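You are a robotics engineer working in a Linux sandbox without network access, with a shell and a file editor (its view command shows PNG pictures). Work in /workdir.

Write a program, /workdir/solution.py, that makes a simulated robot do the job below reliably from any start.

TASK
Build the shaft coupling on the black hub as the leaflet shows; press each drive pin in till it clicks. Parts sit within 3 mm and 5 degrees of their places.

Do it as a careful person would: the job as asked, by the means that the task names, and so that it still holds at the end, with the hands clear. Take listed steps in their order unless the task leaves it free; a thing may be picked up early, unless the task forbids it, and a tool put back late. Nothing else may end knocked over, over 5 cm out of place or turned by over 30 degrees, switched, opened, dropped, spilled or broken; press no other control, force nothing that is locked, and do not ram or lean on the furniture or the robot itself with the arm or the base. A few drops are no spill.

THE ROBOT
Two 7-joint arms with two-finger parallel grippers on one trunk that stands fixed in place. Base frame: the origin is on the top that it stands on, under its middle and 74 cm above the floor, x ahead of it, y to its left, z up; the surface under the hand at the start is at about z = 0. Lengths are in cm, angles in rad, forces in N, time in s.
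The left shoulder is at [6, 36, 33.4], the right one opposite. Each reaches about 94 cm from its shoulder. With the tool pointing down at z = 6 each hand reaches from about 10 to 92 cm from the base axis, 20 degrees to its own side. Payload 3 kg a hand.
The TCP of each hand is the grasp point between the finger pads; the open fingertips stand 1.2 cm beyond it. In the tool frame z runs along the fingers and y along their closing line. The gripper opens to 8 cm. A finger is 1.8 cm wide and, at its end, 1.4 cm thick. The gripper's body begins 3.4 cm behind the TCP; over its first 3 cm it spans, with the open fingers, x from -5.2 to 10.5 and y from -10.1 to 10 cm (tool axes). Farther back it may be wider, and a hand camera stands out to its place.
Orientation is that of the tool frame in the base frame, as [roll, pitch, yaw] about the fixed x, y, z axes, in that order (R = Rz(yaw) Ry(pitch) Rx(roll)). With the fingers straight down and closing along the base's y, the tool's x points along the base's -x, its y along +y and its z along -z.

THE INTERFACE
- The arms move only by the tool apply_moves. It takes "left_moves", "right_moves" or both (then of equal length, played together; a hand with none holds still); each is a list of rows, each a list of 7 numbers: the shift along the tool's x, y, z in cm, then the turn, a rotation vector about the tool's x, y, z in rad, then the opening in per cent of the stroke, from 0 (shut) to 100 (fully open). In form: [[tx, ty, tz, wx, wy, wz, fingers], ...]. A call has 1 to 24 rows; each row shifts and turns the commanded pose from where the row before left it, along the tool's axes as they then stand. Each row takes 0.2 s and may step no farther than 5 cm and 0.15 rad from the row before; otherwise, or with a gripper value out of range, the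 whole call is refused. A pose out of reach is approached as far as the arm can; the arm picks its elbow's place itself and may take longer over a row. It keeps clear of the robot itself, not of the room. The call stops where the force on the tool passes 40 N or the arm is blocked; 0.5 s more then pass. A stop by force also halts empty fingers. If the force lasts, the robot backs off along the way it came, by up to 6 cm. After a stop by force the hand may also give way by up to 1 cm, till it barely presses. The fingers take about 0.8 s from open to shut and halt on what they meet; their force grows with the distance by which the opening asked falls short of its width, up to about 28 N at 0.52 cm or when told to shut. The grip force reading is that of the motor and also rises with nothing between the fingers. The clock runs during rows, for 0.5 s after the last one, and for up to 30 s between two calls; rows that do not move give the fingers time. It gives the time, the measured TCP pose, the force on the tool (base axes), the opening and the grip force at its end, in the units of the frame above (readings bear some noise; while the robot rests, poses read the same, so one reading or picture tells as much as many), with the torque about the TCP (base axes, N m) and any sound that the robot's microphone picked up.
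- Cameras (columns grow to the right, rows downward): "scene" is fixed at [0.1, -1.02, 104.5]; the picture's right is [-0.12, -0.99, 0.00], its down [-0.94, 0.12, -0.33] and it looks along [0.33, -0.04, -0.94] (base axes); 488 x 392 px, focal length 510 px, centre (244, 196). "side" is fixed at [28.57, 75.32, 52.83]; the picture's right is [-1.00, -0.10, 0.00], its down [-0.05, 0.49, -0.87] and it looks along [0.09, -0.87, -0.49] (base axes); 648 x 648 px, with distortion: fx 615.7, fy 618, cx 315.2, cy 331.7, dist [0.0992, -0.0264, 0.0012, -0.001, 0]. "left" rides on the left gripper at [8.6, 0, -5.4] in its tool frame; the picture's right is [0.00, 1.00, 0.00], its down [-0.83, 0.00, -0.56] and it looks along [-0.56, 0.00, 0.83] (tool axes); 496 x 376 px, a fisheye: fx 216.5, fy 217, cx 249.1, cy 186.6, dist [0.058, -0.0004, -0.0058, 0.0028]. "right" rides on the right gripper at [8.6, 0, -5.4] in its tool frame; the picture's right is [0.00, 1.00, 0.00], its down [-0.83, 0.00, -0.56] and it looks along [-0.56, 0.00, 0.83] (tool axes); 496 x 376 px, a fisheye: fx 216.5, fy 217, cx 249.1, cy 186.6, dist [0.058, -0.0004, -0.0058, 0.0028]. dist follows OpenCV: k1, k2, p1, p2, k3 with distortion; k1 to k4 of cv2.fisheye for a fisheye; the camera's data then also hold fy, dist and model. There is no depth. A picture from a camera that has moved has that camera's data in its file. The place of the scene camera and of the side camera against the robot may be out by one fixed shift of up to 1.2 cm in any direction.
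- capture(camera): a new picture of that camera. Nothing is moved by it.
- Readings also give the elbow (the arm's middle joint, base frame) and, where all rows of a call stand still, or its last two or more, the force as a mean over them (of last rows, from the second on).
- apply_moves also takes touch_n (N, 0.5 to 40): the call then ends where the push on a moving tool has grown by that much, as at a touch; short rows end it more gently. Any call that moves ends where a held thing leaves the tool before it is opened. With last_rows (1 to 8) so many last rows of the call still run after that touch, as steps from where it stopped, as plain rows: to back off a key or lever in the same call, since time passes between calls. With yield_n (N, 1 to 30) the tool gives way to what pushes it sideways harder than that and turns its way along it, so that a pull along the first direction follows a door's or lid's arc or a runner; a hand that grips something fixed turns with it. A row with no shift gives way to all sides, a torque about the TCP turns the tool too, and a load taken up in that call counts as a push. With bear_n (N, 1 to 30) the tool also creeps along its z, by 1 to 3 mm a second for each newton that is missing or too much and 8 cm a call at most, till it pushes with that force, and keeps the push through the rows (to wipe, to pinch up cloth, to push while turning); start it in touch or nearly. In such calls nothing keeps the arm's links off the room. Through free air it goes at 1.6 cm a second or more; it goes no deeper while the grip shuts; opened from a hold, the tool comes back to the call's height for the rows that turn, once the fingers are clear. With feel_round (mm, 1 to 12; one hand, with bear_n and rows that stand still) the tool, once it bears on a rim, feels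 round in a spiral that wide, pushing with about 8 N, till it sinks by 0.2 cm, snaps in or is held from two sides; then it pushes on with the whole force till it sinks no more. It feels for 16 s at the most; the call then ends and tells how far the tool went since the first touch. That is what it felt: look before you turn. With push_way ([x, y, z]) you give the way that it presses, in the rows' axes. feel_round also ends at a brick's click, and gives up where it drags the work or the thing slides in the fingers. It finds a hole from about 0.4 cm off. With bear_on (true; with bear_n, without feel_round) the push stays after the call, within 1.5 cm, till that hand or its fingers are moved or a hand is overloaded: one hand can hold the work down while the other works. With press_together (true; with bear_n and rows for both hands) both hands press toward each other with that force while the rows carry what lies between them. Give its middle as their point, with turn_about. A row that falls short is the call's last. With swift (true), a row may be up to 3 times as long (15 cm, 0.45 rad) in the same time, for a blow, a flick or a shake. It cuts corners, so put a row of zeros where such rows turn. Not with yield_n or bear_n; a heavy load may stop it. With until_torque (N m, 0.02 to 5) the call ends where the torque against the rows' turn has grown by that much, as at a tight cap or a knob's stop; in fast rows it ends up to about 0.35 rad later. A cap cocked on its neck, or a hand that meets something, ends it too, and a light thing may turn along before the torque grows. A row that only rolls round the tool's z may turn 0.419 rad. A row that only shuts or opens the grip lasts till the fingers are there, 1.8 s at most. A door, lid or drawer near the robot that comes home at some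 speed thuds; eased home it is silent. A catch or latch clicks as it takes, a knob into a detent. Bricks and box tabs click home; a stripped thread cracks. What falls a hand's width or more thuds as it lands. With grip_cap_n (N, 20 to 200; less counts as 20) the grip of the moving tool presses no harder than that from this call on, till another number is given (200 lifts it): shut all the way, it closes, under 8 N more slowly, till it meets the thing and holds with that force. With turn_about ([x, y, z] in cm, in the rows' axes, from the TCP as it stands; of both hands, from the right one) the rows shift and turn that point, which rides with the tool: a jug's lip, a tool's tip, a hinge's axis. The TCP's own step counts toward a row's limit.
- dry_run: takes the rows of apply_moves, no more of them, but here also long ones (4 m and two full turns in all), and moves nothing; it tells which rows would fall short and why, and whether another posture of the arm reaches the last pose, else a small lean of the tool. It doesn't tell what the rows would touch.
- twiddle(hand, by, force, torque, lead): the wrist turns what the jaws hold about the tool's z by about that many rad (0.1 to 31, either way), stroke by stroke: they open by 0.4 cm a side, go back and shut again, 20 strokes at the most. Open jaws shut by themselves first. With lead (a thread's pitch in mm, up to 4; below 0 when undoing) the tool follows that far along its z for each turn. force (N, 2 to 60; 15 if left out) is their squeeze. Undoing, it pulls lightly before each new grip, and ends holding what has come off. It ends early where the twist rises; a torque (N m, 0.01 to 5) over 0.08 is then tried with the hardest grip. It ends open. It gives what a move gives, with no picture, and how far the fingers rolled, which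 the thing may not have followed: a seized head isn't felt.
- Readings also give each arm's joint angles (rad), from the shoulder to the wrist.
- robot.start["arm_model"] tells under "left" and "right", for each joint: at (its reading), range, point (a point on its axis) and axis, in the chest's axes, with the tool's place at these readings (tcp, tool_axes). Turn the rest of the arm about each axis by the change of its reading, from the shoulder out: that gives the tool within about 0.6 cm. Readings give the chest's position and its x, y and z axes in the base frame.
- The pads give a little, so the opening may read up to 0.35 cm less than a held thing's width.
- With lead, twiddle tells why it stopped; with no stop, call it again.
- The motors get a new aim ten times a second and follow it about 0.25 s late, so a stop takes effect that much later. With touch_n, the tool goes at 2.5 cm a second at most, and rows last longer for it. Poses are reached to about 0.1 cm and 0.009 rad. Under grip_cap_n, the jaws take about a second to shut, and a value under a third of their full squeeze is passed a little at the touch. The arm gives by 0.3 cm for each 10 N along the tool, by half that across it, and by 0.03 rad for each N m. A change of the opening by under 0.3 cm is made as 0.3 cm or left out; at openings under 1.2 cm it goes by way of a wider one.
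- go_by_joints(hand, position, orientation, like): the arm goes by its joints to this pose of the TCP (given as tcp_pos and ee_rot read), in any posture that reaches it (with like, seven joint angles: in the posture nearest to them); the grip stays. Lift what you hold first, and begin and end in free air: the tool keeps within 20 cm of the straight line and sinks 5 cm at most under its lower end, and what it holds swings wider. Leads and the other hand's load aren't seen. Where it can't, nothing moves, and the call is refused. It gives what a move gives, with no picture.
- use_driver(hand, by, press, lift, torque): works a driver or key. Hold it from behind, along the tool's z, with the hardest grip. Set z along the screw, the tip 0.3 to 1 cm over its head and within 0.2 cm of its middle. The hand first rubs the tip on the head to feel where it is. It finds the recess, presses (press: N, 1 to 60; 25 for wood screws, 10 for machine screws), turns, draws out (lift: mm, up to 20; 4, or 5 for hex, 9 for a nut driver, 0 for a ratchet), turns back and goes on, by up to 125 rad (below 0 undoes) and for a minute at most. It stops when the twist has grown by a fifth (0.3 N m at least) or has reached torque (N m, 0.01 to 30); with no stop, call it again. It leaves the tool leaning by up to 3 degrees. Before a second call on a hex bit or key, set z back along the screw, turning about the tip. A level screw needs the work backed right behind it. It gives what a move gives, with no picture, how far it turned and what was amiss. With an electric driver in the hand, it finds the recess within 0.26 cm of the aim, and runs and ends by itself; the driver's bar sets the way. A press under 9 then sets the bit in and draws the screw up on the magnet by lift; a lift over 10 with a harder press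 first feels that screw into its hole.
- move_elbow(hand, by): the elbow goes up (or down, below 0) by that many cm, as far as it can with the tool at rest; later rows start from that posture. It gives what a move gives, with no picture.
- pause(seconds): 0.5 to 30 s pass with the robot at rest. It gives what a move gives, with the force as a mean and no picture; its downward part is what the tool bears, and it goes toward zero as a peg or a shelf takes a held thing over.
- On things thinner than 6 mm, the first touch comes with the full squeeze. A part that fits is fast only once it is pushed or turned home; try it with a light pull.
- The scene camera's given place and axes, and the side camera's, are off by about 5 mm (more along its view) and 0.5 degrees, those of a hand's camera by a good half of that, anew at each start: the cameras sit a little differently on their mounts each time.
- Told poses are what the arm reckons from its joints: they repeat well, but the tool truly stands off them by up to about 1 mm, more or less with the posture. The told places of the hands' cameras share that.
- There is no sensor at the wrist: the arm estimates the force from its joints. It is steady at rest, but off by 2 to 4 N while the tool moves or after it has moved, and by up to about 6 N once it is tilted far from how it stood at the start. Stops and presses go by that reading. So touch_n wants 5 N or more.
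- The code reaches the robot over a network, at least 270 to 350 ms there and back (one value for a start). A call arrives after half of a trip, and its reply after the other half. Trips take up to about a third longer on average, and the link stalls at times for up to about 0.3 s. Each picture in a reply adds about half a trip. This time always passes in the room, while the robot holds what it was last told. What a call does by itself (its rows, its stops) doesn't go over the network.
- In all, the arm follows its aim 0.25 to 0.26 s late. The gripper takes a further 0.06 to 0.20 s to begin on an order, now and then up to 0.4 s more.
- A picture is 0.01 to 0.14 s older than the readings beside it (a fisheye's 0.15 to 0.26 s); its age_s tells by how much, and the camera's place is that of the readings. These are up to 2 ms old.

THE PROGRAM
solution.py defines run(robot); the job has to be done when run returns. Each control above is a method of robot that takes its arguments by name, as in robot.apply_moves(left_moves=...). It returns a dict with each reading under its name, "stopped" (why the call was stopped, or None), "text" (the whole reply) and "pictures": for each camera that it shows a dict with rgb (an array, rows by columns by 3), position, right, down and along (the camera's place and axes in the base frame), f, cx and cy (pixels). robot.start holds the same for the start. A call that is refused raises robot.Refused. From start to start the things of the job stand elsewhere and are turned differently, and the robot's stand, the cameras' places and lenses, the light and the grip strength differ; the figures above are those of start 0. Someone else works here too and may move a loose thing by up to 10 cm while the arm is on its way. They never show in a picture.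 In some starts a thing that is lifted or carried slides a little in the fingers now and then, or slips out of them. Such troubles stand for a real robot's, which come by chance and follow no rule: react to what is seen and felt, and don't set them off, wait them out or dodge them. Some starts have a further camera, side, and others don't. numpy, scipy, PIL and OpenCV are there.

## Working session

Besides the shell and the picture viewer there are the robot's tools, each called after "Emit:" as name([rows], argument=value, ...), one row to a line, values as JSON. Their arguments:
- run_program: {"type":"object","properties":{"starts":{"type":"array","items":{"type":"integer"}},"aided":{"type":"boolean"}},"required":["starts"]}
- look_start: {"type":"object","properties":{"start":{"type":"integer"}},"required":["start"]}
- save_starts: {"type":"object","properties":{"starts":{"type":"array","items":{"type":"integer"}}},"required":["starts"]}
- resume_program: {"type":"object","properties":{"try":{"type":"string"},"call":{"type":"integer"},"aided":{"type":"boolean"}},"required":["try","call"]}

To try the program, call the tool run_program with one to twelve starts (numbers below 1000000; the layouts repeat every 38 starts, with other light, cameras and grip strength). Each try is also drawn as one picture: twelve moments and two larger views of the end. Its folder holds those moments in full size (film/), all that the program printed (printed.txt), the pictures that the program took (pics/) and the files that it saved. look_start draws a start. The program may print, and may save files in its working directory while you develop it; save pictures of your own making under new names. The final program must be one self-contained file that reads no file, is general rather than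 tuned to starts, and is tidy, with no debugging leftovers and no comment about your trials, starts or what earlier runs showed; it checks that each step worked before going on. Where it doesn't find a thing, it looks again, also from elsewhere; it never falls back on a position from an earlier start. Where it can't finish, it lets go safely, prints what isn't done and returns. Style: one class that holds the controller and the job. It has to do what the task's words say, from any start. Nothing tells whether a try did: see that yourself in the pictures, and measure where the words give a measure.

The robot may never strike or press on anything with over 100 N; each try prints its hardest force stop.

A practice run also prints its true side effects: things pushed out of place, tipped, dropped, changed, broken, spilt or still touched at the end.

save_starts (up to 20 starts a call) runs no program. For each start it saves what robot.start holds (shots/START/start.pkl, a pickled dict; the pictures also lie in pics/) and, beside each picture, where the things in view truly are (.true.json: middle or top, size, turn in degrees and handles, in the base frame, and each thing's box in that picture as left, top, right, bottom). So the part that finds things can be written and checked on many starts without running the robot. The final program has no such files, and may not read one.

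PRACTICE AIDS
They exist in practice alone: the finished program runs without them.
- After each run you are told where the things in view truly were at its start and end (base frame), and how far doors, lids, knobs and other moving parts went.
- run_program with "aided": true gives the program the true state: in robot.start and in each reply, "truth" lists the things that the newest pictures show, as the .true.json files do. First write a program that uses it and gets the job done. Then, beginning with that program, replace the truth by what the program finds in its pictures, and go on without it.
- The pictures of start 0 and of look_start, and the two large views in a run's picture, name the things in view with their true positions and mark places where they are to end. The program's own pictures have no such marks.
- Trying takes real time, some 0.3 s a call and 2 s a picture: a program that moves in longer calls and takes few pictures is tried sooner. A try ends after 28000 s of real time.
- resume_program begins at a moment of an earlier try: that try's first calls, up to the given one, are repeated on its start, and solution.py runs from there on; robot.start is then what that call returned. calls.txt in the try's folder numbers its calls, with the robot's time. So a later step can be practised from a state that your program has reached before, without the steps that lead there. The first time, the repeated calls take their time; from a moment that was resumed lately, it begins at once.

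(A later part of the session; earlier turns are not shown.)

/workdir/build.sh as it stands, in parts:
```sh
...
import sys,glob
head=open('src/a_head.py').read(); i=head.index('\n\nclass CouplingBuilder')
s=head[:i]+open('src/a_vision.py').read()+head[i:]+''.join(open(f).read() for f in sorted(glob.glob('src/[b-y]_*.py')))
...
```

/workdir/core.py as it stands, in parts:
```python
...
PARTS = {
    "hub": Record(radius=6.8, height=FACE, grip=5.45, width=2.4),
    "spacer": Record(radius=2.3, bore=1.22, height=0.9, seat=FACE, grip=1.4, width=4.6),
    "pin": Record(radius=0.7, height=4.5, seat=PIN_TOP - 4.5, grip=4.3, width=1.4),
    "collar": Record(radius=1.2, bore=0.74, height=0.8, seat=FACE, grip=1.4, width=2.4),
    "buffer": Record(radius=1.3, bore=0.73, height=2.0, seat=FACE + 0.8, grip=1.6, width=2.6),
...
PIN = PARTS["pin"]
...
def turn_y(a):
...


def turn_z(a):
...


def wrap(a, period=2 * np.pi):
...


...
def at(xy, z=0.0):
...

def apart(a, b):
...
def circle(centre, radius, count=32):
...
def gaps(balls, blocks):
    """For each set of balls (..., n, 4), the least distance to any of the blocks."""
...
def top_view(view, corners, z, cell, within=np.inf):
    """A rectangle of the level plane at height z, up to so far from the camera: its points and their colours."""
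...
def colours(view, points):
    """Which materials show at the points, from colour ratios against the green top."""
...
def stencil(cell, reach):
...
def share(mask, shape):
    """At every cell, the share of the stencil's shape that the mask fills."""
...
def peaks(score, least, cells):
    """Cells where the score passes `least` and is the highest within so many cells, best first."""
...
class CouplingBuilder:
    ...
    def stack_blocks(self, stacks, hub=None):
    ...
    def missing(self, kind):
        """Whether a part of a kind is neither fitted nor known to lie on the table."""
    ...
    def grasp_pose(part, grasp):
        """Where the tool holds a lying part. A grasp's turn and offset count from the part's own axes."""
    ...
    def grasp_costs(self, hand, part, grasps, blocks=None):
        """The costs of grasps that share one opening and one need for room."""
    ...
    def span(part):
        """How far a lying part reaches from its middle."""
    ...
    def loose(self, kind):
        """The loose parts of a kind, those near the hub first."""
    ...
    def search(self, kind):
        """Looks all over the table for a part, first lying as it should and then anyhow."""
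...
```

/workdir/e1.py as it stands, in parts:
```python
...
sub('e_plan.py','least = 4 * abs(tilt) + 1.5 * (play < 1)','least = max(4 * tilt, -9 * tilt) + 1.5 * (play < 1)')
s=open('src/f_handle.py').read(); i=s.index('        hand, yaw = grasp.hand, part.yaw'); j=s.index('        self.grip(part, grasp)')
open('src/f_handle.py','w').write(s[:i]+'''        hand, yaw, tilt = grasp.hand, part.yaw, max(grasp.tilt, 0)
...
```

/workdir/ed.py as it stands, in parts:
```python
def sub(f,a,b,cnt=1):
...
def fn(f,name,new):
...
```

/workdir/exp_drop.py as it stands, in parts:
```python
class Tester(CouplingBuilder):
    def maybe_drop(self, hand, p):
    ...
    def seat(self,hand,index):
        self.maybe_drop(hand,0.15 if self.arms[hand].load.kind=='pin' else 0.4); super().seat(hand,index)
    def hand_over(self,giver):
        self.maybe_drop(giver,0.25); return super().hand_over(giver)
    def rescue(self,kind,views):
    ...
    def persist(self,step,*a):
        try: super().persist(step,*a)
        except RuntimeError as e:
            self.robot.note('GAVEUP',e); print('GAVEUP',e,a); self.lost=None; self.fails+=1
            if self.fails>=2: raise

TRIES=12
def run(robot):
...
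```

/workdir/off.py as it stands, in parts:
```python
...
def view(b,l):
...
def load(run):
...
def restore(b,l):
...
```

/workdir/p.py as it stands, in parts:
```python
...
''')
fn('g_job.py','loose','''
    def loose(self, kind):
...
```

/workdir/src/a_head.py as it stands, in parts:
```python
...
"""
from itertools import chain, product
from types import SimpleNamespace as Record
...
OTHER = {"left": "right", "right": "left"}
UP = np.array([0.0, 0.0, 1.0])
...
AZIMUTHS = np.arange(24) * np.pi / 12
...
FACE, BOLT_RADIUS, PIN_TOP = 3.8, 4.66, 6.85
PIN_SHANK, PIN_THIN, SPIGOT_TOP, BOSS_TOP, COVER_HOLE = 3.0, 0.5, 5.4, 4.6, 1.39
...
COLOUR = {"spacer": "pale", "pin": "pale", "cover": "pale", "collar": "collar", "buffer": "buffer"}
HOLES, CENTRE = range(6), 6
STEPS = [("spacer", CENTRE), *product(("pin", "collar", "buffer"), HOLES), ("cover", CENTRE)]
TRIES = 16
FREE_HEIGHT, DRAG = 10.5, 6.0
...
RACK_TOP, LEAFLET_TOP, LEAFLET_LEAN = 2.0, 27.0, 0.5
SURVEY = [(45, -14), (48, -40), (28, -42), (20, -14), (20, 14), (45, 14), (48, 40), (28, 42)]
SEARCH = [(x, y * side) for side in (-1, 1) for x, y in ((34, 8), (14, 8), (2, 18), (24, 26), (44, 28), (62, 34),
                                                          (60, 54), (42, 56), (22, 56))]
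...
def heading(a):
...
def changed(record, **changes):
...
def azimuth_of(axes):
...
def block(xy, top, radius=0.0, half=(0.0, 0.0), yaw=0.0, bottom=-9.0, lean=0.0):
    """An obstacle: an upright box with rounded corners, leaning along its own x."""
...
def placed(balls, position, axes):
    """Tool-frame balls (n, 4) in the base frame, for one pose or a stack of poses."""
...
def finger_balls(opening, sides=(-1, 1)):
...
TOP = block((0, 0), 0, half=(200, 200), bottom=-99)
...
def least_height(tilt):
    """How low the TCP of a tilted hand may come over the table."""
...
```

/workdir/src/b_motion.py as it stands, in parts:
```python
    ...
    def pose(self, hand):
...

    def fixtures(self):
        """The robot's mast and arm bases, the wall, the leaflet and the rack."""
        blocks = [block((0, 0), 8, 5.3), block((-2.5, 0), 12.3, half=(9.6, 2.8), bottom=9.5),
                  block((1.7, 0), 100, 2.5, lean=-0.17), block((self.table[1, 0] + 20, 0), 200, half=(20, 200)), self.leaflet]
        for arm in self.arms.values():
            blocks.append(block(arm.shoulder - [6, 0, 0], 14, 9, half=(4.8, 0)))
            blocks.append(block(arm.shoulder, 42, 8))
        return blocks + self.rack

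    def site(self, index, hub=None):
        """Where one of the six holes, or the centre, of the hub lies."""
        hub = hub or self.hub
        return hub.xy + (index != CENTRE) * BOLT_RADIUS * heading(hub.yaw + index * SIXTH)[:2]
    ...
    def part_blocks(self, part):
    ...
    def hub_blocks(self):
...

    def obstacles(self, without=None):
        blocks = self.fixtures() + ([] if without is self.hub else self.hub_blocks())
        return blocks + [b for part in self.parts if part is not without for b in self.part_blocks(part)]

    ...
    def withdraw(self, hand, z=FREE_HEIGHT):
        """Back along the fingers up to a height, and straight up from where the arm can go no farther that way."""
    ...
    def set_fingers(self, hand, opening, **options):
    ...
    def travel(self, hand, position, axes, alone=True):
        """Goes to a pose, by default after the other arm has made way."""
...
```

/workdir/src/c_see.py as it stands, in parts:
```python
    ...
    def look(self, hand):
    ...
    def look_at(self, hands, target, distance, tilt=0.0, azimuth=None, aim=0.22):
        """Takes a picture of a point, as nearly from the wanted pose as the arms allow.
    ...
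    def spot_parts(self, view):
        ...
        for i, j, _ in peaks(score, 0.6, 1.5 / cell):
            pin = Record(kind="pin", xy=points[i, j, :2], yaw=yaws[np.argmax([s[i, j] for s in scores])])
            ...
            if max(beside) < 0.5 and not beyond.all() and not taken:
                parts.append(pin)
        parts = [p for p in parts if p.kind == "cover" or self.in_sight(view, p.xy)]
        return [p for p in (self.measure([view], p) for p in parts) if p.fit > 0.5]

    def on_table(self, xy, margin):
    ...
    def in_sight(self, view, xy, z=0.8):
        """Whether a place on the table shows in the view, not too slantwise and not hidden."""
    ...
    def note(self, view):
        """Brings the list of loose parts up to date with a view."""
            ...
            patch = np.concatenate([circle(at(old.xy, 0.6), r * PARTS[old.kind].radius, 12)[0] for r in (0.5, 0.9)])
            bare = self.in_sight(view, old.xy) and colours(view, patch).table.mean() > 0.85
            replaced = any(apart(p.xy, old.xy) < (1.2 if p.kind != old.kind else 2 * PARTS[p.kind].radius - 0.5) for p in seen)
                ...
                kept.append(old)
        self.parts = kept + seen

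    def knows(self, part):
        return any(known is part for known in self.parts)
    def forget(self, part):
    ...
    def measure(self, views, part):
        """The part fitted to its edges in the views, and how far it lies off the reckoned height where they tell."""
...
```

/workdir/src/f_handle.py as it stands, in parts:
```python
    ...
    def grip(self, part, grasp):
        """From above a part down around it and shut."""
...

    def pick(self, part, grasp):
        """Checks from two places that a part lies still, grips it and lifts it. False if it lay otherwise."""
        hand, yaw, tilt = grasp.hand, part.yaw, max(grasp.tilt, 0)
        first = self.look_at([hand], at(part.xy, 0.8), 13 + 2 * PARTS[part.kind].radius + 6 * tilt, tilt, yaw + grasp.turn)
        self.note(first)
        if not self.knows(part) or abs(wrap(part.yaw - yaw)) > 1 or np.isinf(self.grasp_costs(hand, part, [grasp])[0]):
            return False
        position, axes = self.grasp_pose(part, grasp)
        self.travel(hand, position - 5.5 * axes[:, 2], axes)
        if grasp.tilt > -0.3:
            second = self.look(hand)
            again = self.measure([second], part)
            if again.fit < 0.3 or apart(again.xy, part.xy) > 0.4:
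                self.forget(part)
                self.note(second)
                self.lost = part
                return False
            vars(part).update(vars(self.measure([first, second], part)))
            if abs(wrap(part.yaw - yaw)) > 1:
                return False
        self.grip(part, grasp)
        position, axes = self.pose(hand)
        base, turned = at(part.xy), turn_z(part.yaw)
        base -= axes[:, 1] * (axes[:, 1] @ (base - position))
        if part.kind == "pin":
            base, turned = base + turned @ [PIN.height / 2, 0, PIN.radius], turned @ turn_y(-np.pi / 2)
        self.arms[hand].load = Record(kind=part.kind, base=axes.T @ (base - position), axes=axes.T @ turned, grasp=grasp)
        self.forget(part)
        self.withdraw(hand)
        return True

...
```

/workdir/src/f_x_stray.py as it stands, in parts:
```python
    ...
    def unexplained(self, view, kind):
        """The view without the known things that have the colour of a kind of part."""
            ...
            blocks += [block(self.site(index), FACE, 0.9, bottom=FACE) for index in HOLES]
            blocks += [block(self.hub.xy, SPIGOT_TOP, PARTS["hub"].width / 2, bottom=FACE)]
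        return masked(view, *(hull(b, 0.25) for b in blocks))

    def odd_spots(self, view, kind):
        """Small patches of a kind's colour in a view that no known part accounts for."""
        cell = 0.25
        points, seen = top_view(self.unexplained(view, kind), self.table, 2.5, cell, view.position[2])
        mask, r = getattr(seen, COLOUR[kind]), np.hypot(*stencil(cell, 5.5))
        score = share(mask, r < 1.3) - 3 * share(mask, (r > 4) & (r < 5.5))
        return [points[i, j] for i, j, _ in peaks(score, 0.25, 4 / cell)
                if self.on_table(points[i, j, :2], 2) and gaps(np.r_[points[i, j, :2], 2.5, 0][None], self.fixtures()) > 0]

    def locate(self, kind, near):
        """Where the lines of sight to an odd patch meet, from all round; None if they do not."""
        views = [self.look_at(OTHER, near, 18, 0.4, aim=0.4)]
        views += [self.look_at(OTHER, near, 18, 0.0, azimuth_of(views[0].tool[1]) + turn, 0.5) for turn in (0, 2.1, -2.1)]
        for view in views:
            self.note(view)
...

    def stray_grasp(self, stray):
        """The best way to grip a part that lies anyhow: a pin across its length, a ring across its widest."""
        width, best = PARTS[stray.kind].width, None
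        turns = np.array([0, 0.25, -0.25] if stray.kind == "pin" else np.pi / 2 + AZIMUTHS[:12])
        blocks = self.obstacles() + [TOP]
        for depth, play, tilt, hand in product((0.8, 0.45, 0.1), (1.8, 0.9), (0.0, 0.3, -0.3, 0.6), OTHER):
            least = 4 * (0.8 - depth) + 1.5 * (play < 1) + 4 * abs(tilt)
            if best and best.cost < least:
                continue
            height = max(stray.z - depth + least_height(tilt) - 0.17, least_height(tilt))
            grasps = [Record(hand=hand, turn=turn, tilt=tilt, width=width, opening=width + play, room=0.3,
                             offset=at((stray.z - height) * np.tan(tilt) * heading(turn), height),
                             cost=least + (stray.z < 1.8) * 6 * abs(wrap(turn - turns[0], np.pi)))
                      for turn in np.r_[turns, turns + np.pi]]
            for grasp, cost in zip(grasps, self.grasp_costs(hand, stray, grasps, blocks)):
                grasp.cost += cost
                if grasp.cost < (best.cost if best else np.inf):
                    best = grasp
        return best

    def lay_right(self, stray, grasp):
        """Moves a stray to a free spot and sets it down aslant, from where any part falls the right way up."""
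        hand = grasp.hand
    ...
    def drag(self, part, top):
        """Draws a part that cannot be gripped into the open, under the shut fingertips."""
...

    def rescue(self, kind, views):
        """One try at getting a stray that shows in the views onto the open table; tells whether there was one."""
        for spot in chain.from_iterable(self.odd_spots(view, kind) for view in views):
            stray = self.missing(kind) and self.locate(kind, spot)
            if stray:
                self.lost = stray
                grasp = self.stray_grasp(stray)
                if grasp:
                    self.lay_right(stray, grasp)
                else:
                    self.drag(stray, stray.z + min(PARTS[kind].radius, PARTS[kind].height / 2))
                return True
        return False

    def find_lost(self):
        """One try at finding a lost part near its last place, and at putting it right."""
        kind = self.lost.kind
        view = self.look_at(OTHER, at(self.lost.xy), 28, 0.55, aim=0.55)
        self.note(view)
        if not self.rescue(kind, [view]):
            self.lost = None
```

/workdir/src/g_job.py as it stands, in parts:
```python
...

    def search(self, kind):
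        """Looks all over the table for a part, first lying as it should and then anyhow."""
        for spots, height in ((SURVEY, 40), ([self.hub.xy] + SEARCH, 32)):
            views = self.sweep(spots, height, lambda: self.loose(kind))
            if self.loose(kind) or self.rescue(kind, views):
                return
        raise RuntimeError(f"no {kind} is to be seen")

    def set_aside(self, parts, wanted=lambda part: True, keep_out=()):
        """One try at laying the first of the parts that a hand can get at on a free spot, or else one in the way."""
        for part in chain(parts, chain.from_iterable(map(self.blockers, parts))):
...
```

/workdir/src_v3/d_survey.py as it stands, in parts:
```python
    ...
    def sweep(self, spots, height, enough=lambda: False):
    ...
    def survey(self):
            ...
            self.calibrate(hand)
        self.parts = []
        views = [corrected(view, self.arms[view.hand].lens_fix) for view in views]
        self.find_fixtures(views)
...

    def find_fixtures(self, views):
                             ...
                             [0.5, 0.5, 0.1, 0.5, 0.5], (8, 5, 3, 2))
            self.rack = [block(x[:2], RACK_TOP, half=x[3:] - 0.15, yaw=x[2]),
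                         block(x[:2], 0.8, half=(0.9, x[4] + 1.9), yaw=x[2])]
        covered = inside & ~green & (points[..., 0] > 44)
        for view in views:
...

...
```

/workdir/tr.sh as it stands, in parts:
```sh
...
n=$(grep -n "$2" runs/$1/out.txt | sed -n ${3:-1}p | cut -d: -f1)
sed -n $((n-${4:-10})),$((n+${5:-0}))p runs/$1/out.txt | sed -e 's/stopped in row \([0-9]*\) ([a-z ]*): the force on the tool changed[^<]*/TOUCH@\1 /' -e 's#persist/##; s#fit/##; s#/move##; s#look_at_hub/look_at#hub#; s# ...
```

View /workdir/v/a.png

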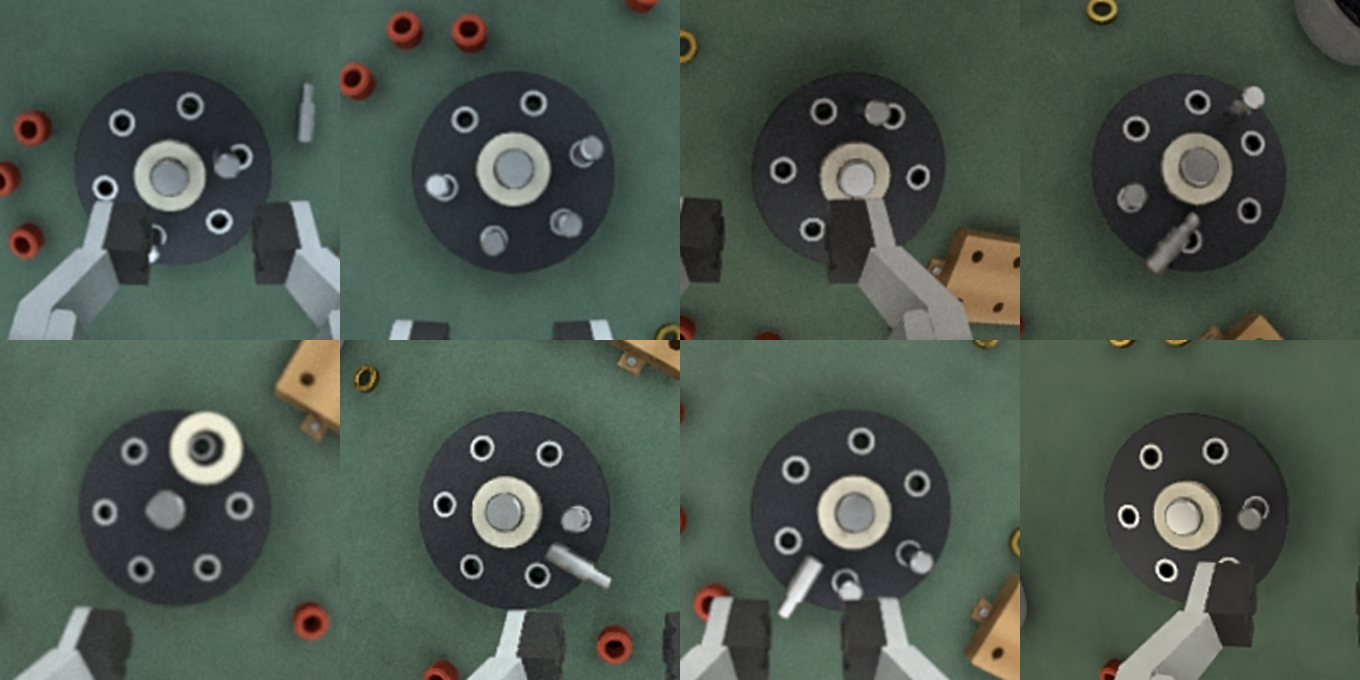

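```bash
cd /workdir && cp -r src src_v4 && cat ed.py && cat > t.py <<'E'
from ed import *
sub('src/b_motion.py','''    def fixtures(self):
        """The robot's mast and arm bases, the wall, the leaflet and the rack."""
''','''    def uprights(self):
        """The robot's mast and arm bases, the wall and the leaflet."""
''')
sub('src/b_motion.py','''        return blocks + self.rack
''','''        return blocks

    def fixtures(self):
        return self.uprights() + self.rack
''')
sub('src/b_motion.py','''    def obstacles(self, without=None):''','''    def cover_blocks(self):
        return [b for part in self.parts if part.kind == "cover" for b in self.part_blocks(part)]

    def obstacles(self, without=None):''')
sub('src/c_see.py','''        parts = [p for p in parts if p.kind == "cover" or self.in_sight(view, p.xy)]
''','''        parts = [p for p in parts if p.kind == "cover" or self.in_sight(view, p)]
''')
fn('src/c_see.py','in_sight','''    def in_sight(self, view, part):
        """Whether a part's place on the table shows in the view, not too slantwise and not hidden."""
        point = at(part.xy, 0.8)
        sight = view.position - point
        if apart(view.position, point) > 1.25 * sight[2] or not self.on_table(part.xy, 2):
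            return False
        ray = point + np.outer(np.arange(0, 1, 0.5 / np.linalg.norm(sight)), sight)
        blocks = self.fixtures() + self.hub_blocks() + self.cover_blocks() * (part.kind != "cover")
        return colours(view, circle(point, 2.0, 12)[0]).shown.all() and gaps(np.c_[ray, np.zeros(len(ray))], blocks) > -0.1
''')
sub('src/c_see.py','bare = self.in_sight(view, old.xy) and','bare = self.in_sight(view, old) and')
sub('src/c_see.py','''        self.parts = kept + seen
''','''        self.parts = kept + seen
        self.parts = [p for p in self.parts if p.kind == "cover" or gaps(np.r_[p.xy, 1, 0][None], self.cover_blocks()) > 0.2]
''')
sub('src/d_survey.py','''        self.parts = []
        views = [corr''','''        self.parts = self.loose("cover")
        views = [corr''')
fn('src/f_handle.py','pick','''    def pick(self, part, grasp):
        """Checks from two places that a part lies still and on the table, grips it and lifts it. False if it lay otherwise."""
        hand, yaw, tilt = grasp.hand, part.yaw, max(grasp.tilt, 0)
        first = self.look_at([hand], at(part.xy, 0.8), 13 + 2 * PARTS[part.kind].radius + 6 * tilt, tilt, yaw + grasp.turn)
        self.note(first)
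        if not self.knows(part) or abs(wrap(part.yaw - yaw)) > 1 or np.isinf(self.grasp_costs(hand, part, [grasp])[0]):
            return False
        position, axes = self.grasp_pose(part, grasp)
        self.set_fingers(hand, grasp.opening)
        self.travel(hand, position - 5.5 * axes[:, 2], axes)
        self.forget(part)
        self.lost = part
        if grasp.tilt > -0.3:
            second = self.look(hand)
            again, both = self.measure([second], part), self.measure([first, second], part)
            if again.fit < 0.3 or apart(again.xy, part.xy) > 0.4 or both.rise > 0.5 or abs(wrap(both.yaw - yaw)) > 1:
                return False
            part = both
        self.grip(part, grasp)
        position, axes = self.pose(hand)
        base, turned = at(part.xy), turn_z(part.yaw)
        base -= axes[:, 1] * (axes[:, 1] @ (base - position))
        if part.kind == "pin":
            base, turned = base + turned @ [PIN.height / 2, 0, PIN.radius], turned @ turn_y(-np.pi / 2)
        self.arms[hand].load = Record(kind=part.kind, base=axes.T @ (base - position), axes=axes.T @ turned, grasp=grasp)
        self.lost = None
        self.withdraw(hand)
        return True
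''')
E
python3 t.py; grep -n "m pin 2 .*rise 0\.[3-9]" runs/02[01]_*/out.txt runs/018_*/out.txt | head
```

```text
def sub(f,a,b,cnt=1):
    p='/workdir/src/'+f; s=open(p).read(); assert a in s,(f,a[:60]); open(p,'w').write(s.replace(a,b) if cnt==0 else s.replace(a,b,cnt))
def fn(f,name,new):
    import re
    p='/workdir/src/'+f; s=open(p).read(); m=re.search(r'^( *)(@staticmethod\n *)?def '+name+r'\(',s,re.M); assert m,name
    ind=m.group(1); e=re.compile(r'\n+(?= {0,%d}[^ \n])'%len(ind)).search(s,s.index(':\n',m.end()))
    j=e.start() if e else len(s.rstrip('\n'))
    open(p,'w').write(s[:m.start()]+new.strip('\n')+s[j:] if new.strip() else s[:m.start()].rstrip('\n')+s[j:])
runs/020_start5/out.txt:511:     m pin 2 [43.06  7.61] 1.398 rise 0.73 fit 0.48 Traceback (most recent call last):
  File "/workdir/t.py", line 2, in <module>
    sub('src/b_motion.py','''    def fixtures(self):
    ~~~^^^^^^^^^^^^^^^^^^^^^^^^^^^^^^^^^^^^^^^^^^^^^
            """The robot's mast and arm bases, the wall, the leaflet and the rack."""
            ^^^^^^^^^^^^^^^^^^^^^^^^^^^^^^^^^^^^^^^^^^^^^^^^^^^^^^^^^^^^^^^^^^^^^^^^^
    ''','''    def uprights(self):
    ^^^^^^^^^^^^^^^^^^^^^^^^^^^^^^
            """The robot's mast and arm bases, the wall and the leaflet."""
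            ^^^^^^^^^^^^^^^^^^^^^^^^^^^^^^^^^^^^^^^^^^^^^^^^^^^^^^^^^^^^^^^
    ''')
    ^^^^
  File "/workdir/ed.py", line 2, in sub
    p='/workdir/src/'+f; s=open(p).read(); assert a in s,(f,a[:60]); open(p,'w').write(s.replace(a,b) if cnt==0 else s.replace(a,b,cnt))
                           ~~~~^^^
FileNotFoundError: [Errno 2] No such file or directory: '/workdir/src/src/b_motion.py'
```

```bash
cd /workdir && sed -n 503,522p runs/020_start5/out.txt | cut -c1-170 | sed -e 's#persist/##; s#fit/##; s#/move##'
```

```text
415 963.5 fetch/set_aside/pick/look_at/travel/follow r [48.51, 7.6, 9.43] F [0.4, 2.7, 1.3] w 2.01 0.0 [ 0.8  0.5 -0.   2.   0.   0.6  1. ] 
416 fetch/set_aside/pick/look_at/look right PIC
417 965.6 clear_hands/withdraw r [48.5, 7.57, 10.53] F [-1.0, 0.3, -1.9] w 2.01 0.1 
418 968.8 fetch/set_aside/pick/look_at/travel/follow r [44.28, 13.09, 9.42] F [-0.3, 0.2, 1.2] w 2.01 0.1 [ 0.9  0.6  0.   1.9 -0.   0.7 -0.4] 
419 fetch/set_aside/pick/look_at/look right PIC
420 971.0 fetch/set_aside/pick/travel/follow r [43.02, 7.31, 6.9] F [-0.2, 2.7, -0.7] w 2.01 0.1 [ 0.9  0.5 -0.   2.1  0.   0.5 -0.6] 
421 fetch/set_aside/pick/look right PIC
     m pin 1 [43.14  8.16] 4.64 rise 0.0 fit 0.38 
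     m pin 2 [43.06  7.61] 1.398 rise 0.73 fit 0.48 
422 974.8 fetch/set_aside/pick/grip/lower r [43.0, 7.01, 1.93] F [-1.1, 1.7, 0.9] w 2.91 0.1 
423 976.0 fetch/set_aside/pick/grip/lower r [42.97, 6.99, 1.39] F [-0.8, 1.3, 2.1] w 2.91 0.0 
424 977.6 fetch/set_aside/pick/grip/close_on/set_fingers r [42.97, 6.99, 1.41] F [-1.0, 1.3, 2.3] w 1.29 30.3 
425 979.3 fetch/set_aside/pick/withdraw r [42.94, 6.94, 10.55] F [0.0, 1.0, -1.0] w 1.29 30.4 
426 983.4 fetch/set_aside/put_down/look_at/travel/follow r [25.99, -8.29, 12.17] F [0.1, 3.3, -1.2] w 1.29 29.8 [ 0.9 -0.1  0.1  2.9  0.   0.4 -2.7] 
427 fetch/set_aside/put_down/look_at/look right PIC
428 985.8 fetch/set_aside/put_down/travel/follow r [30.49, -5.73, 7.37] F [-0.7, 1.8, 0.2] w 1.29 29.8 [ 1.   0.2 -0.1  2.7  0.   0.2 -2.8] 
429 988.6 fetch/set_aside/put_down/lower r [30.55, -5.68, 2.51] F [0.2, 0.3, 2.3] w 1.29 30.2 
430 990.9 fetch/set_aside/put_down/lower r [30.48, -5.68, 1.41] F [-0.3, -0.2, 3.2] w 1.29 30.1 
431 992.5 fetch/set_aside/put_down/release/set_fingers r [30.51, -5.69, 1.31] F [0.7, 1.4, 2.2] w 2.38 0.0 
432 994.1 fetch/set_aside/put_down/withdraw r [30.51, -5.74, 10.47] F [0.0, 0.8, -0.9] w 2.38 0.1 
```

```bash
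cd /workdir && sed -i "s#'src/#'#g" t.py && python3 - <<'E'
s=open('/workdir/t.py').read()
i=s.index("fn('f_handle.py','pick'")
s=s[:i]+"""
sub('f_handle.py','''        self.travel(hand, position - 5.5 * axes[:, 2], axes)
        if grasp.tilt > -0.3:''','''        self.set_fingers(hand, grasp.opening)
        self.travel(hand, position - 5.5 * axes[:, 2], axes)
        if grasp.tilt > -0.3:''')
sub('f_handle.py','''                self.forget(part)
                self.note(second)
                self.lost = part
                return False
''','''                self.give_up_on(part)
                return False
''')
sub('f_handle.py','''        self.grip(part, grasp)
        position, axes = self.pose(hand)
        base, turned''','''        self.give_up_on(part)
        self.grip(part, grasp)
        position, axes = self.pose(hand)
        base, turned''')
sub('f_handle.py','''        self.forget(part)
        self.withdraw(hand)
        return True''','''        self.lost = None
        self.withdraw(hand)
        return True''')
sub('f_handle.py','give_up_on','count_as_lost',0)
fn('c_see.py','forget','''    def count_as_lost(self, part):
        self.parts, self.lost = [known for known in self.parts if known is not part], part
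''')
sub('f_x_stray.py','''                self.forget(part)
                self.lost = Record(kind=part.kind, xy=part.xy + DRAG * way[:2])
''','''                part.xy = part.xy + DRAG * way[:2]
                self.count_as_lost(part)
''')
"""
open('/workdir/t.py','w').write(s)
E
python3 t.py && grep -n "forget" src/*.py; cat > t2.py <<'E'
from ed import *
fn('f_x_stray.py','odd_spots','''    def odd_spots(self, view, kind):
        """Small patches of a kind's colour in a view that neither a known part nor the surroundings account for."""
        cell, level = 0.25, 2.5
        points, seen = top_view(self.unexplained(view, kind), self.table, level, cell, view.position[2])
        mask, r = getattr(seen, COLOUR[kind]), np.hypot(*stencil(cell, 5.5))
        score = share(mask, r < PARTS[kind].radius) - 3 * share(mask, (r > 4) & (r < 5.5))
        spots = []
        for i, j, _ in peaks(score, 0.3, 4 / cell):
            foot = points[i, j] + (points[i, j] - view.position) * level / (view.position[2] - level)
            ray = np.insert(np.linspace(foot, view.position, 40), 3, 0.0, -1)
            if self.on_table(foot[:2], 2) and gaps(ray, self.uprights()) > 1.5:
                spots.append(points[i, j])
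        return spots
''')
fn('f_x_stray.py','locate','''    def look_round(self, point):
        """Pictures of a point from above and from as many sides as the arms allow."""
        views = [self.look_at(OTHER, point, 18, 0.4, aim=0.3)]
        for turn in (0, 2.1, -2.1):
            with suppress(RuntimeError):
                views.append(self.look_at(OTHER, point, 18, 0.0, azimuth_of(views[0].tool[1]) + turn, 0.4))
        for view in views:
            self.note(view)
        return views

    def locate(self, kind, near, views):
        """Where in free air the lines of sight to an odd patch meet; None if they do not."""
        cell = 0.2
        sideways = np.arange(-8, 8, cell)
        points = at(near) + np.stack(np.meshgrid(sideways, sideways, np.arange(cell / 2, 9, cell), indexing="ij"), -1)
        votes = np.mean([getattr(colours(self.unexplained(view, kind), points.reshape(len(points), -1, 3)), COLOUR[kind])
                         for view in views], 0).reshape(points.shape[:3])
        solid = self.fixtures() + self.part_blocks(self.hub) + self.cover_blocks() * (COLOUR[kind] == "pale")
        balls = np.insert(points[..., None, :], 3, 0.0, -1)
        votes *= (gaps(balls, solid) > 0) & (gaps(balls, self.uprights()) > 1) & self.on_table(points[..., :2], 1)
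        density = gaussian_filter((votes > 0.7) * votes, 0.5 / cell, mode="constant")
        around = np.linalg.norm(points - points.reshape(-1, 3)[density.argmax()], axis=-1) < 2 * self.span(Record(kind=kind)) + 0.4
        body = points[around & (votes > 0.7)]
        self.dbg = density.max(), len(body), (around & (votes > 0.9)).sum(), points[around & (votes > 0.9)].mean(0)
        if density.max() < 0.1:
            return None
        spread, ways = np.linalg.eigh(np.cov(body[:, :2].T))
        return Record(kind=kind, xy=body[:, :2].mean(0), z=body[:, 2].mean(), yaw=np.arctan2(ways[1, 1], ways[0, 1]),
                      long=spread[1] > 2.5 * spread[0])
''')
sub('a_head.py','from itertools import','from contextlib import suppress\nfrom itertools import')
E
python3 t2.py; ./build.sh; cat > t.py <<'E'
from off import *
import re,sys,warnings; warnings.simplefilter('ignore')
NAME={'collar':'brass collar','buffer':'rubber buffer','spacer':'nylon spacer','pin':'drive pin'}
for run in sys.argv[1:]:
    b,L=load(run); n=0; ev=[]
    for line in open(f'runs/{run}/out.txt'):
        w=line.split()
        if w and w[0].isdigit(): n=int(w[0])
        if line.startswith('LOCATE'): ev.append((n,w[1],np.array(re.search(r'\[(.*?)\]',line)[1].split(),float)))
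    for n,kind,near in ev:
        ls=[l for l in L if l['n']<=n][-4:]
        V=[restore(b,l) for l in ls]; t0=time.time()
        s=b.locate(kind,near,V)
        T=[t for t in ls[-1]['truth'] if t['name']==NAME[kind]]
        if s is None: print(run[4:],n,kind,near[:2],'none',round(b.dbg[0],2)); continue
        c=at(s.xy,s.z); t=min(T,key=lambda t:np.linalg.norm(t['centre']-c),default=None)
        e=(c-t['centre']).round(1) if t and np.linalg.norm(t['centre']-c)<3 else None
        print(run[4:],n,kind,c.round(1),'d',round(b.dbg[0],2),b.dbg[1:3],'long'*bool(s.long),'' if e is None else (e.tolist(),(b.dbg[3]-t['centre']).round(1).tolist(),t['tilt']))
print(time.time()-t0)
E
python3 t.py 022_start0 022_start31 022_start35 022_start37 2>&1 | sed 's/np.int64//; s/, /,/g' | awk '{k=$3$4$5$6; if(k!=p)print; p=k}'
```

```text
start0 141 pin [-6.4 -7.8  8.2] d 0.22 (651,(361)) long 
start0 306 pin [57.6 -4.   6.2] d 0.63 (5622,(8)) long 
start0 380 pin [-1.4 -8.   7.9] d 0.16 (207,(1)) long 
start0 395 pin [-5.  -8.8  6.5] d 0.86 (12566,(1425)) long 
start0 411 pin [-5.1 -8.7  6.5] d 0.85 (12186,(1367)) long 
start0 443 pin [-5.1 -8.6  6.5] d 0.86 (12368,(1454)) long 
start0 472 pin [-5.4 -9.3  4.1] d 0.82 (6429,(2291)) long 
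start0 503 pin [-1.5 -7.9  7.6] d 0.13 (133,(0)) long 
start0 519 pin [-5.4 -9.3  3.5] d 0.82 (5200,(2171)) long 
start0 598 collar [ 23.9 -12.1   5.1] d 0.47 (700,(270)) long ([0.0,0.0,0.1],[-0.0,0.1,-0.2],60)
start0 731 collar [ 23.2 -15.2   3.9] d 0.46 (669,(261)) long ([-0.4,-0.4,-0.3],[-0.6,-0.2,-0.0],0)
start0 757 collar [ 6.7 -8.6  1.4] d 0.7 (842,(643)) long ([0.1,0.1,0.2],[0.1,0.1,0.1],90)
start0 797 collar [46.5 -9.9  1.5] d 0.73 (894,(618)) long ([0.0,0.1,0.3],[-0.0,0.1,0.2],90)
start0 865 buffer [ 27.7 -13.    5.3] d 0.96 (2474,(1602))  ([-0.0,0.0,0.0],[-0.0,0.0,-0.2],56)
start0 937 buffer [ 43.6 -13.1   1.7] d 0.94 (1962,(1412))  ([-0.0,0.1,0.4],[-0.0,0.2,0.1],90)
start0 1144 buffer [ 24.6 -13.8   5.2] d 0.97 (3352,(2196)) long ([-0.1,0.8,0.1],[-0.1,0.6,-0.1],90)
start0 1187 buffer [ 25.  -11.7   5.5] d 0.82 (2469,(906)) long ([0.1,0.4,0.7],[0.3,-0.1,0.2],0)
start31 135 pin [  6.5 -26.    7.3] d 0.31 (497,(197)) long 
start31 164 pin [34.5 -3.8  4.7] d 0.72 (1244,(688)) long 
start31 237 pin [ 14.2 -29.    6.6] d 0.87 (13785,(2139))  
start31 364 pin [34.5 -3.8  4.7] d 0.69 (1293,(628)) long 
start31 440 pin [ 6.6 -0.7] none 0.01
start31 471 pin [ 6.6 -0.5] none 0.01
start31 502 pin [ 5.9 26.   7.4] d 0.29 (685,(89)) long 
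start31 536 pin [ 6.7 -0.7] none 0.02
start31 589 pin [ 6.6 -0.6] none 0.0
start31 602 pin [  5.1 -25.9   7.5] d 0.14 (175,(0)) long 
start31 739 collar [ 47.8 -31.9   1.5] d 0.76 (989,(647)) long ([0.1,-0.0,0.3],[0.1,-0.0,0.2],90)
start35 65 spacer [25.7 -2.6  5.1] d 0.67 (2348,(1067))  ([-0.2,-0.3,0.8],[-0.3,-0.4,0.2],0)
start35 84 spacer [27.  -3.6  4.8] d 0.71 (3172,(1428))  ([0.2,-0.4,0.5],[0.1,-0.6,0.1],0)
start35 200 pin [ 6.1 26.   7.7] d 0.18 (215,(33)) long 
start35 269 pin [28.7  2.1  4.9] d 0.63 (636,(289)) long 
start35 362 pin [54.  -5.5  7.5] d 0.54 (1392,(491)) long 
start35 602 pin [6.8 1.4] none 0.0
start35 626 pin [  0.5 -26.7] none 0.1
start37 65 spacer [39.1 20.2  2.6] d 0.74 (4045,(1585))  ([0.3,0.1,0.1],[-0.1,0.4,0.1],0)
start37 368 collar [22.4  0.3  4.8] d 0.41 (711,(286))  ([0.2,-0.1,0.6],[0.4,-0.1,0.2],0)
start37 548 collar [21.4 -1.3  4.5] d 0.27 (253,(69)) long ([0.1,-0.3,0.3],[-0.5,-0.5,0.1],0)
start37 652 buffer [10.  -1.3  1.6] d 0.95 (1991,(1488))  ([0.1,-0.1,0.3],[0.1,-0.1,0.1],90)
start37 666 buffer [10.  -1.2  1.7] d 0.95 (2058,(1456))  ([0.1,-0.0,0.4],[0.1,-0.1,0.1],90)
start37 688 buffer [10.1 -1.9  1.7] d 0.95 (2128,(1487))  ([0.2,-0.1,0.4],[0.1,-0.1,0.2],90)
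start37 710 buffer [10.  -3.2  1.6] d 0.87 (1876,(834))  ([0.1,-0.1,0.3],[0.5,-0.1,0.3],90)
start37 775 buffer [ 0.4 14.1  1.9] d 0.94 (2339,(1978))  ([0.1,-0.1,0.6],[0.1,-0.1,0.5],90)
start37 806 buffer [41.3  1.6  1.6] d 0.94 (1938,(1449))  ([0.2,-0.1,0.3],[0.2,-0.1,0.1],90)
start37 953 buffer [27.6 -2.3  5. ] d 0.61 (1469,(346))  ([0.0,-0.0,0.2],[-0.1,0.0,-0.2],0)
start37 1016 buffer [27.8 -2.5  5. ] d 0.6 (1489,(355))  ([0.0,-0.1,0.2],[-0.0,-0.1,-0.2],0)
start37 1086 buffer [27.9 -2.5  5. ] d 0.62 (1488,(359))  ([0.1,-0.1,0.2],[-0.0,-0.1,-0.2],0)
0.19529128074645996
```

```bash
cd /workdir && cat > t2.py <<'E'
from off import *
import warnings; warnings.simplefilter('ignore')
for run,kind,ns in (('022_start0','pin',(129,296)),('022_start35','pin',(146,190)),('022_start4','spacer',(55,)),('022_start31','pin',(124,226,))):
    b,L=load(run)
    for n in ns:
        l=[l for l in L if l['n']<=n and 'find_lost' in l['who']][-1]
        v=restore(b,l); b.note(v); print(run,n,'hub',b.hub.xy.round(1),[s[:2].round(1).tolist() for s in b.odd_spots(v,kind)])
for run in ('021_start12','021_start20','022_start0','022_start31'):
    b,L=load(run); st=[l for l in L if 'pick' in l['who']][0]; restore(b,st)
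    for kind in ('pin','spacer','collar','buffer'):
        print(run,kind,[s[:2].round(0).tolist() for l in L[:8] for s in b.odd_spots(view(b,l),kind)])
    print('rack',np.round(b.rack[0][:2]))
E
python3 t2.py
```

```text
022_start0 129 hub [28.  -8.5] [[26.9, -5.4]]
022_start0 296 hub [27.9 -8.5] []
022_start35 146 hub [22.9  0.2] [[18.5, 0.4]]
022_start35 190 hub [22.9  0.3] [[14.7, -0.5], [28.5, 3.0]]
022_start4 55 hub [29.1  5.2] [[28.7, 9.9]]
022_start31 124 hub [28.5 -3.2] [[33.1, -4.3], [13.8, 5.7], [30.1, 9.9]]
022_start31 226 hub [28.5 -3.1] [[33.7, -3.7]]
021_start12 pin [[17.0, 14.0], [34.0, 25.0], [26.0, 10.0], [28.0, 14.0], [35.0, 26.0], [35.0, 40.0], [34.0, 40.0]]
021_start12 spacer [[28.0, 13.0]]
021_start12 collar []
021_start12 buffer []
rack [35. 33.]
021_start20 pin [[34.0, 6.0], [34.0, 20.0], [35.0, 20.0], [24.0, -8.0], [32.0, -25.0], [35.0, 21.0]]
021_start20 spacer []
021_start20 collar [[52.0, 29.0], [53.0, 29.0], [53.0, 30.0]]
021_start20 buffer []
rack [35. 13.]
022_start0 pin [[34.0, 6.0], [34.0, 20.0]]
022_start0 spacer []
022_start0 collar []
022_start0 buffer []
rack [35. 13.]
022_start31 pin [[30.0, 11.0], [29.0, 25.0], [22.0, -1.0], [31.0, 26.0]]
022_start31 spacer []
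022_start31 collar []
022_start31 buffer []
rack [30. 18.]
```

```bash
cd /workdir && cat > t2.py <<'E'
from ed import *
sub('d_survey.py','''            self.rack = [block(x[:2], RACK_TOP, half=x[3:] - 0.15, yaw=x[2]),
                         block(x[:2], 0.8, half=(0.9, x[4] + 1.9), yaw=x[2])]
''','''            lugs = x[:2] + np.outer([-1, 1], (x[4] + 0.9) * heading(x[2] + np.pi / 2)[:2])
            self.rack = [block(x[:2], RACK_TOP, half=x[3:] - 0.15, yaw=x[2]),
                         *(block(lug, 0.8, half=(0.9, 1.0), yaw=x[2]) for lug in lugs)]
''')
sub('f_x_stray.py','''            blocks += [block(self.hub.xy, SPIGOT_TOP, PARTS["hub"].width / 2, bottom=FACE)]
''','''            blocks += [block(self.hub.xy, SPIGOT_TOP, PARTS["hub"].width / 2, bottom=FACE), *self.rack[1:]]
''')
fn('f_x_stray.py','locate','''    def locate(self, kind, near, views):
        """The stray where the lines of sight to an odd patch meet; None unless that is a likely place for one."""
        cell, stray = 0.2, Record(kind=kind)
        sideways = np.arange(-8, 8, cell)
        points = at(near) + np.stack(np.meshgrid(sideways, sideways, np.arange(cell / 2, 9, cell), indexing="ij"), -1)
        votes = np.mean([getattr(colours(self.unexplained(view, kind), points.reshape(len(points), -1, 3)), COLOUR[kind])
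                         for view in views], 0).reshape(points.shape[:3])
        balls = np.insert(points[..., None, :], 3, 0.0, -1)
        free = (gaps(balls, self.rack + self.part_blocks(self.hub)) > 0) & (gaps(balls, self.uprights()) > 1)
        solid = (votes > 0.7) & free & self.on_table(points[..., :2], 1)
        density = gaussian_filter(solid * votes, 0.5 / cell, mode="constant")
        if density.max() < 0.22:
            return None
        middle = points.reshape(-1, 3)[density.argmax()]
        body = points[solid & (np.linalg.norm(points - middle, axis=-1) < 2 * self.span(stray) + 0.4)]
        x, y, z = body.mean(0) - 0.3 * UP
        spread, ways = np.linalg.eigh(np.cov(body[:, :2].T))
        rests = gaps(np.array([[x, y, z, self.span(stray)]]), self.obstacles()[len(self.uprights()):] + [TOP]) < 0.5
        self.robot.note("LOCATE", kind, near.round(1), round(density.max(), 2), len(body), np.round([x, y, z], 2), rests, self.robot.fitted(kind, body.mean(0)))
        return changed(stray, xy=np.array([x, y]), z=z, yaw=np.arctan2(ways[1, 1], ways[0, 1]),
                       long=spread[1] > 2.5 * spread[0]) if rests else None
''')
fn('f_x_stray.py','stray_grasp','''    def stray_grasp(self, stray):
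        """The best way to grip a part that lies anyhow, such that the jaws cannot close on a fitted one instead."""
        width, best = PARTS[stray.kind].width, None
        turns = np.array([0, 0.25, -0.25] if stray.kind == "pin" and stray.long else np.pi / 2 + AZIMUTHS[:12])
        blocks = self.obstacles() + [TOP]
        fitted = self.stack_blocks(self.stacks[:CENTRE]) + self.part_blocks(self.hub)[1:]
        for depth, play, tilt, hand in product((0.7, 0.35, 0.0), (1.8, 0.9), (0.0, 0.3, -0.3, 0.6), OTHER):
            least = 4 * (0.7 - depth) + 1.5 * (play < 1) + 4 * abs(tilt)
            if best and best.cost < least:
                continue
            height = max(stray.z - depth + least_height(tilt) - 0.37, least_height(tilt))
            grasps = [Record(hand=hand, turn=turn, tilt=tilt, width=width, opening=width + play, room=0.3,
                             offset=at((stray.z - height) * np.tan(tilt) * heading(turn), height),
                             cost=least + (stray.z < 1.8) * 6 * abs(wrap(turn - turns[0], np.pi)))
                      for turn in np.r_[turns, turns + np.pi]]
            closing = np.r_[finger_balls(0.0), finger_balls(width / 2)]
            for grasp, cost in zip(grasps, self.grasp_costs(hand, stray, grasps, blocks)):
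                grasp.cost += cost
                if grasp.cost < (best.cost if best else np.inf) and gaps(placed(closing, *self.grasp_pose(stray, grasp)), fitted) > 0:
                    best = grasp
        return best
''')
fn('f_x_stray.py','rescue','''    def rescue(self, kind, views):
        """One try at getting a stray that shows in the views onto the open table; tells whether there was one."""
        tried = []
        for spot in chain.from_iterable(self.odd_spots(view, kind) for view in views):
            if not self.missing(kind) or any(apart(spot, other) < 4 for other in tried):
                continue
            tried.append(spot)
            stray = self.locate(kind, spot, self.look_round(spot))
            if stray and self.missing(kind):
                self.lost = stray
                grasp = self.stray_grasp(stray)
                if grasp:
                    self.lay_right(stray, grasp)
                elif gaps(np.r_[stray.xy, stray.z, 0][None], self.cover_blocks()) < 0:
                    self.set_aside(self.loose("cover"))
                else:
                    self.drag(stray, stray.z + min(PARTS[kind].radius, PARTS[kind].height / 2))
                return True
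        return False
''')
fn('f_x_stray.py','find_lost','''    def find_lost(self):
        """One try at finding a lost part near its last place or on the hub, and at putting it right."""
        kind = self.lost.kind
        views = self.sweep([self.lost.xy, self.hub.xy], 28, lambda: not self.missing(kind))
        if not self.rescue(kind, views):
            self.lost = None
''')
fn('g_job.py','search','''    def search(self, kind):
        """Looks all over the table for a part, first lying as it should and then anyhow. At last it shifts the cover."""
        for spots, height in ((SURVEY, 40), ([self.hub.xy] + SEARCH, 32)):
            views = self.sweep(spots, height, lambda: self.loose(kind))
            if self.loose(kind) or self.rescue(kind, views):
                return
        if self.loose("cover"):
            self.set_aside(self.loose("cover"))
        raise RuntimeError(f"no {kind} is to be seen")
''')
sub('a_head.py','TRIES = 16','TRIES = 20')
E
python3 t2.py; ./build.sh; cat exp_drop.py | grep -n "TRIES\|SEED"; sed -i 's/^TRIES=12/TRIES=14/; s/^SEED=0/SEED=1/' exp_drop.py
python3 - <<'E'
import re
s=open('/workdir/exp_drop.py').read()
s=s.replace("0.15 if self.arms[hand].load.kind=='pin' else 0.4","0.1 if self.arms[hand].load.kind=='pin' else 0.17").replace("self.maybe_drop(giver,0.25)","self.maybe_drop(giver,0.1)").replace("self.fails>=2","self.fails>=1")
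open('/workdir/exp_drop.py','w').write(s)
E
cat > t.py <<'E'
from off import *
import warnings; warnings.simplefilter('ignore')
class Q:
    def note(s,*a): print(*a)
    def fitted(s,*a): return ''
for run,n,kind,near in (('022_start33',423,'collar',[30.6,-.6,2.5]),('022_start34',477,'collar',[24.9,7.8,2.5]),('022_start34',700,'collar',[27.7,8.1,2.5]),('022_start31',164,'pin',[34.4,-5.8,2.5]),('022_start0',865,'buffer',[27.2,-13.7,2.5]),('022_start0',395,'pin',[-5,-8,2.5]),('022_start37',953,'buffer',[27.1,-1.9,2.5])):
    b,L=load(run); b.robot=Q(); V=[restore(b,l) for l in [l for l in L if l['n']<=n][-4:]]
    s=b.locate(kind,np.array(near),V); t0=time.time()
    if s: g=b.stray_grasp(s); print('   ',g and {k:np.round(v,2) if k!='hand' else v for k,v in vars(g).items()},round(time.time()-t0,1))
E
python3 t.py | sed 's/np.float64//g'
```

```text
36:TRIES=12
38:    seed=int(abs(robot.start['left_tcp_pos'][0])*1000+abs(robot.start['right_tcp_pos'][1])*100)+SEED
45:SEED=0
LOCATE collar [30.6 -0.6  2.5] 0.5 871 [30.14 -0.89  4.63] True 
    None 0.8
LOCATE collar [24.9  7.8  2.5] 0.47 855 [24.7   7.22  4.65] True 
    None 0.8
LOCATE collar [27.7  8.1  2.5] 0.45 627 [28.06  8.15  4.44] True 
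    None 0.8
LOCATE pin [34.4 -5.8  2.5] 0.72 1244 [34.48 -3.83  4.44] True 
    {'hand': 'left', 'turn': (2.89), 'tilt': (0.0), 'width': (1.4), 'opening': (3.2), 'room': (0.3), 'offset': array([ 0.  , -0.  ,  5.44]), 'cost': (4.48)} 0.2
LOCATE buffer [ 27.2 -13.7   2.5] 0.96 2474 [ 27.7  -13.     5.01] True 
    {'hand': 'left', 'turn': (5.5), 'tilt': (0.3), 'width': (2.6), 'opening': (4.4), 'room': (0.3), 'offset': array([-0.27,  0.27,  6.22]), 'cost': (6.34)} 0.8
LOCATE pin [-5.  -8.   2.5] 0.86 12566 [-5.04 -8.78  6.21] False 
LOCATE buffer [27.1 -1.9  2.5] 0.61 1469 [27.64 -2.31  4.69] True 
    None 0.8
```

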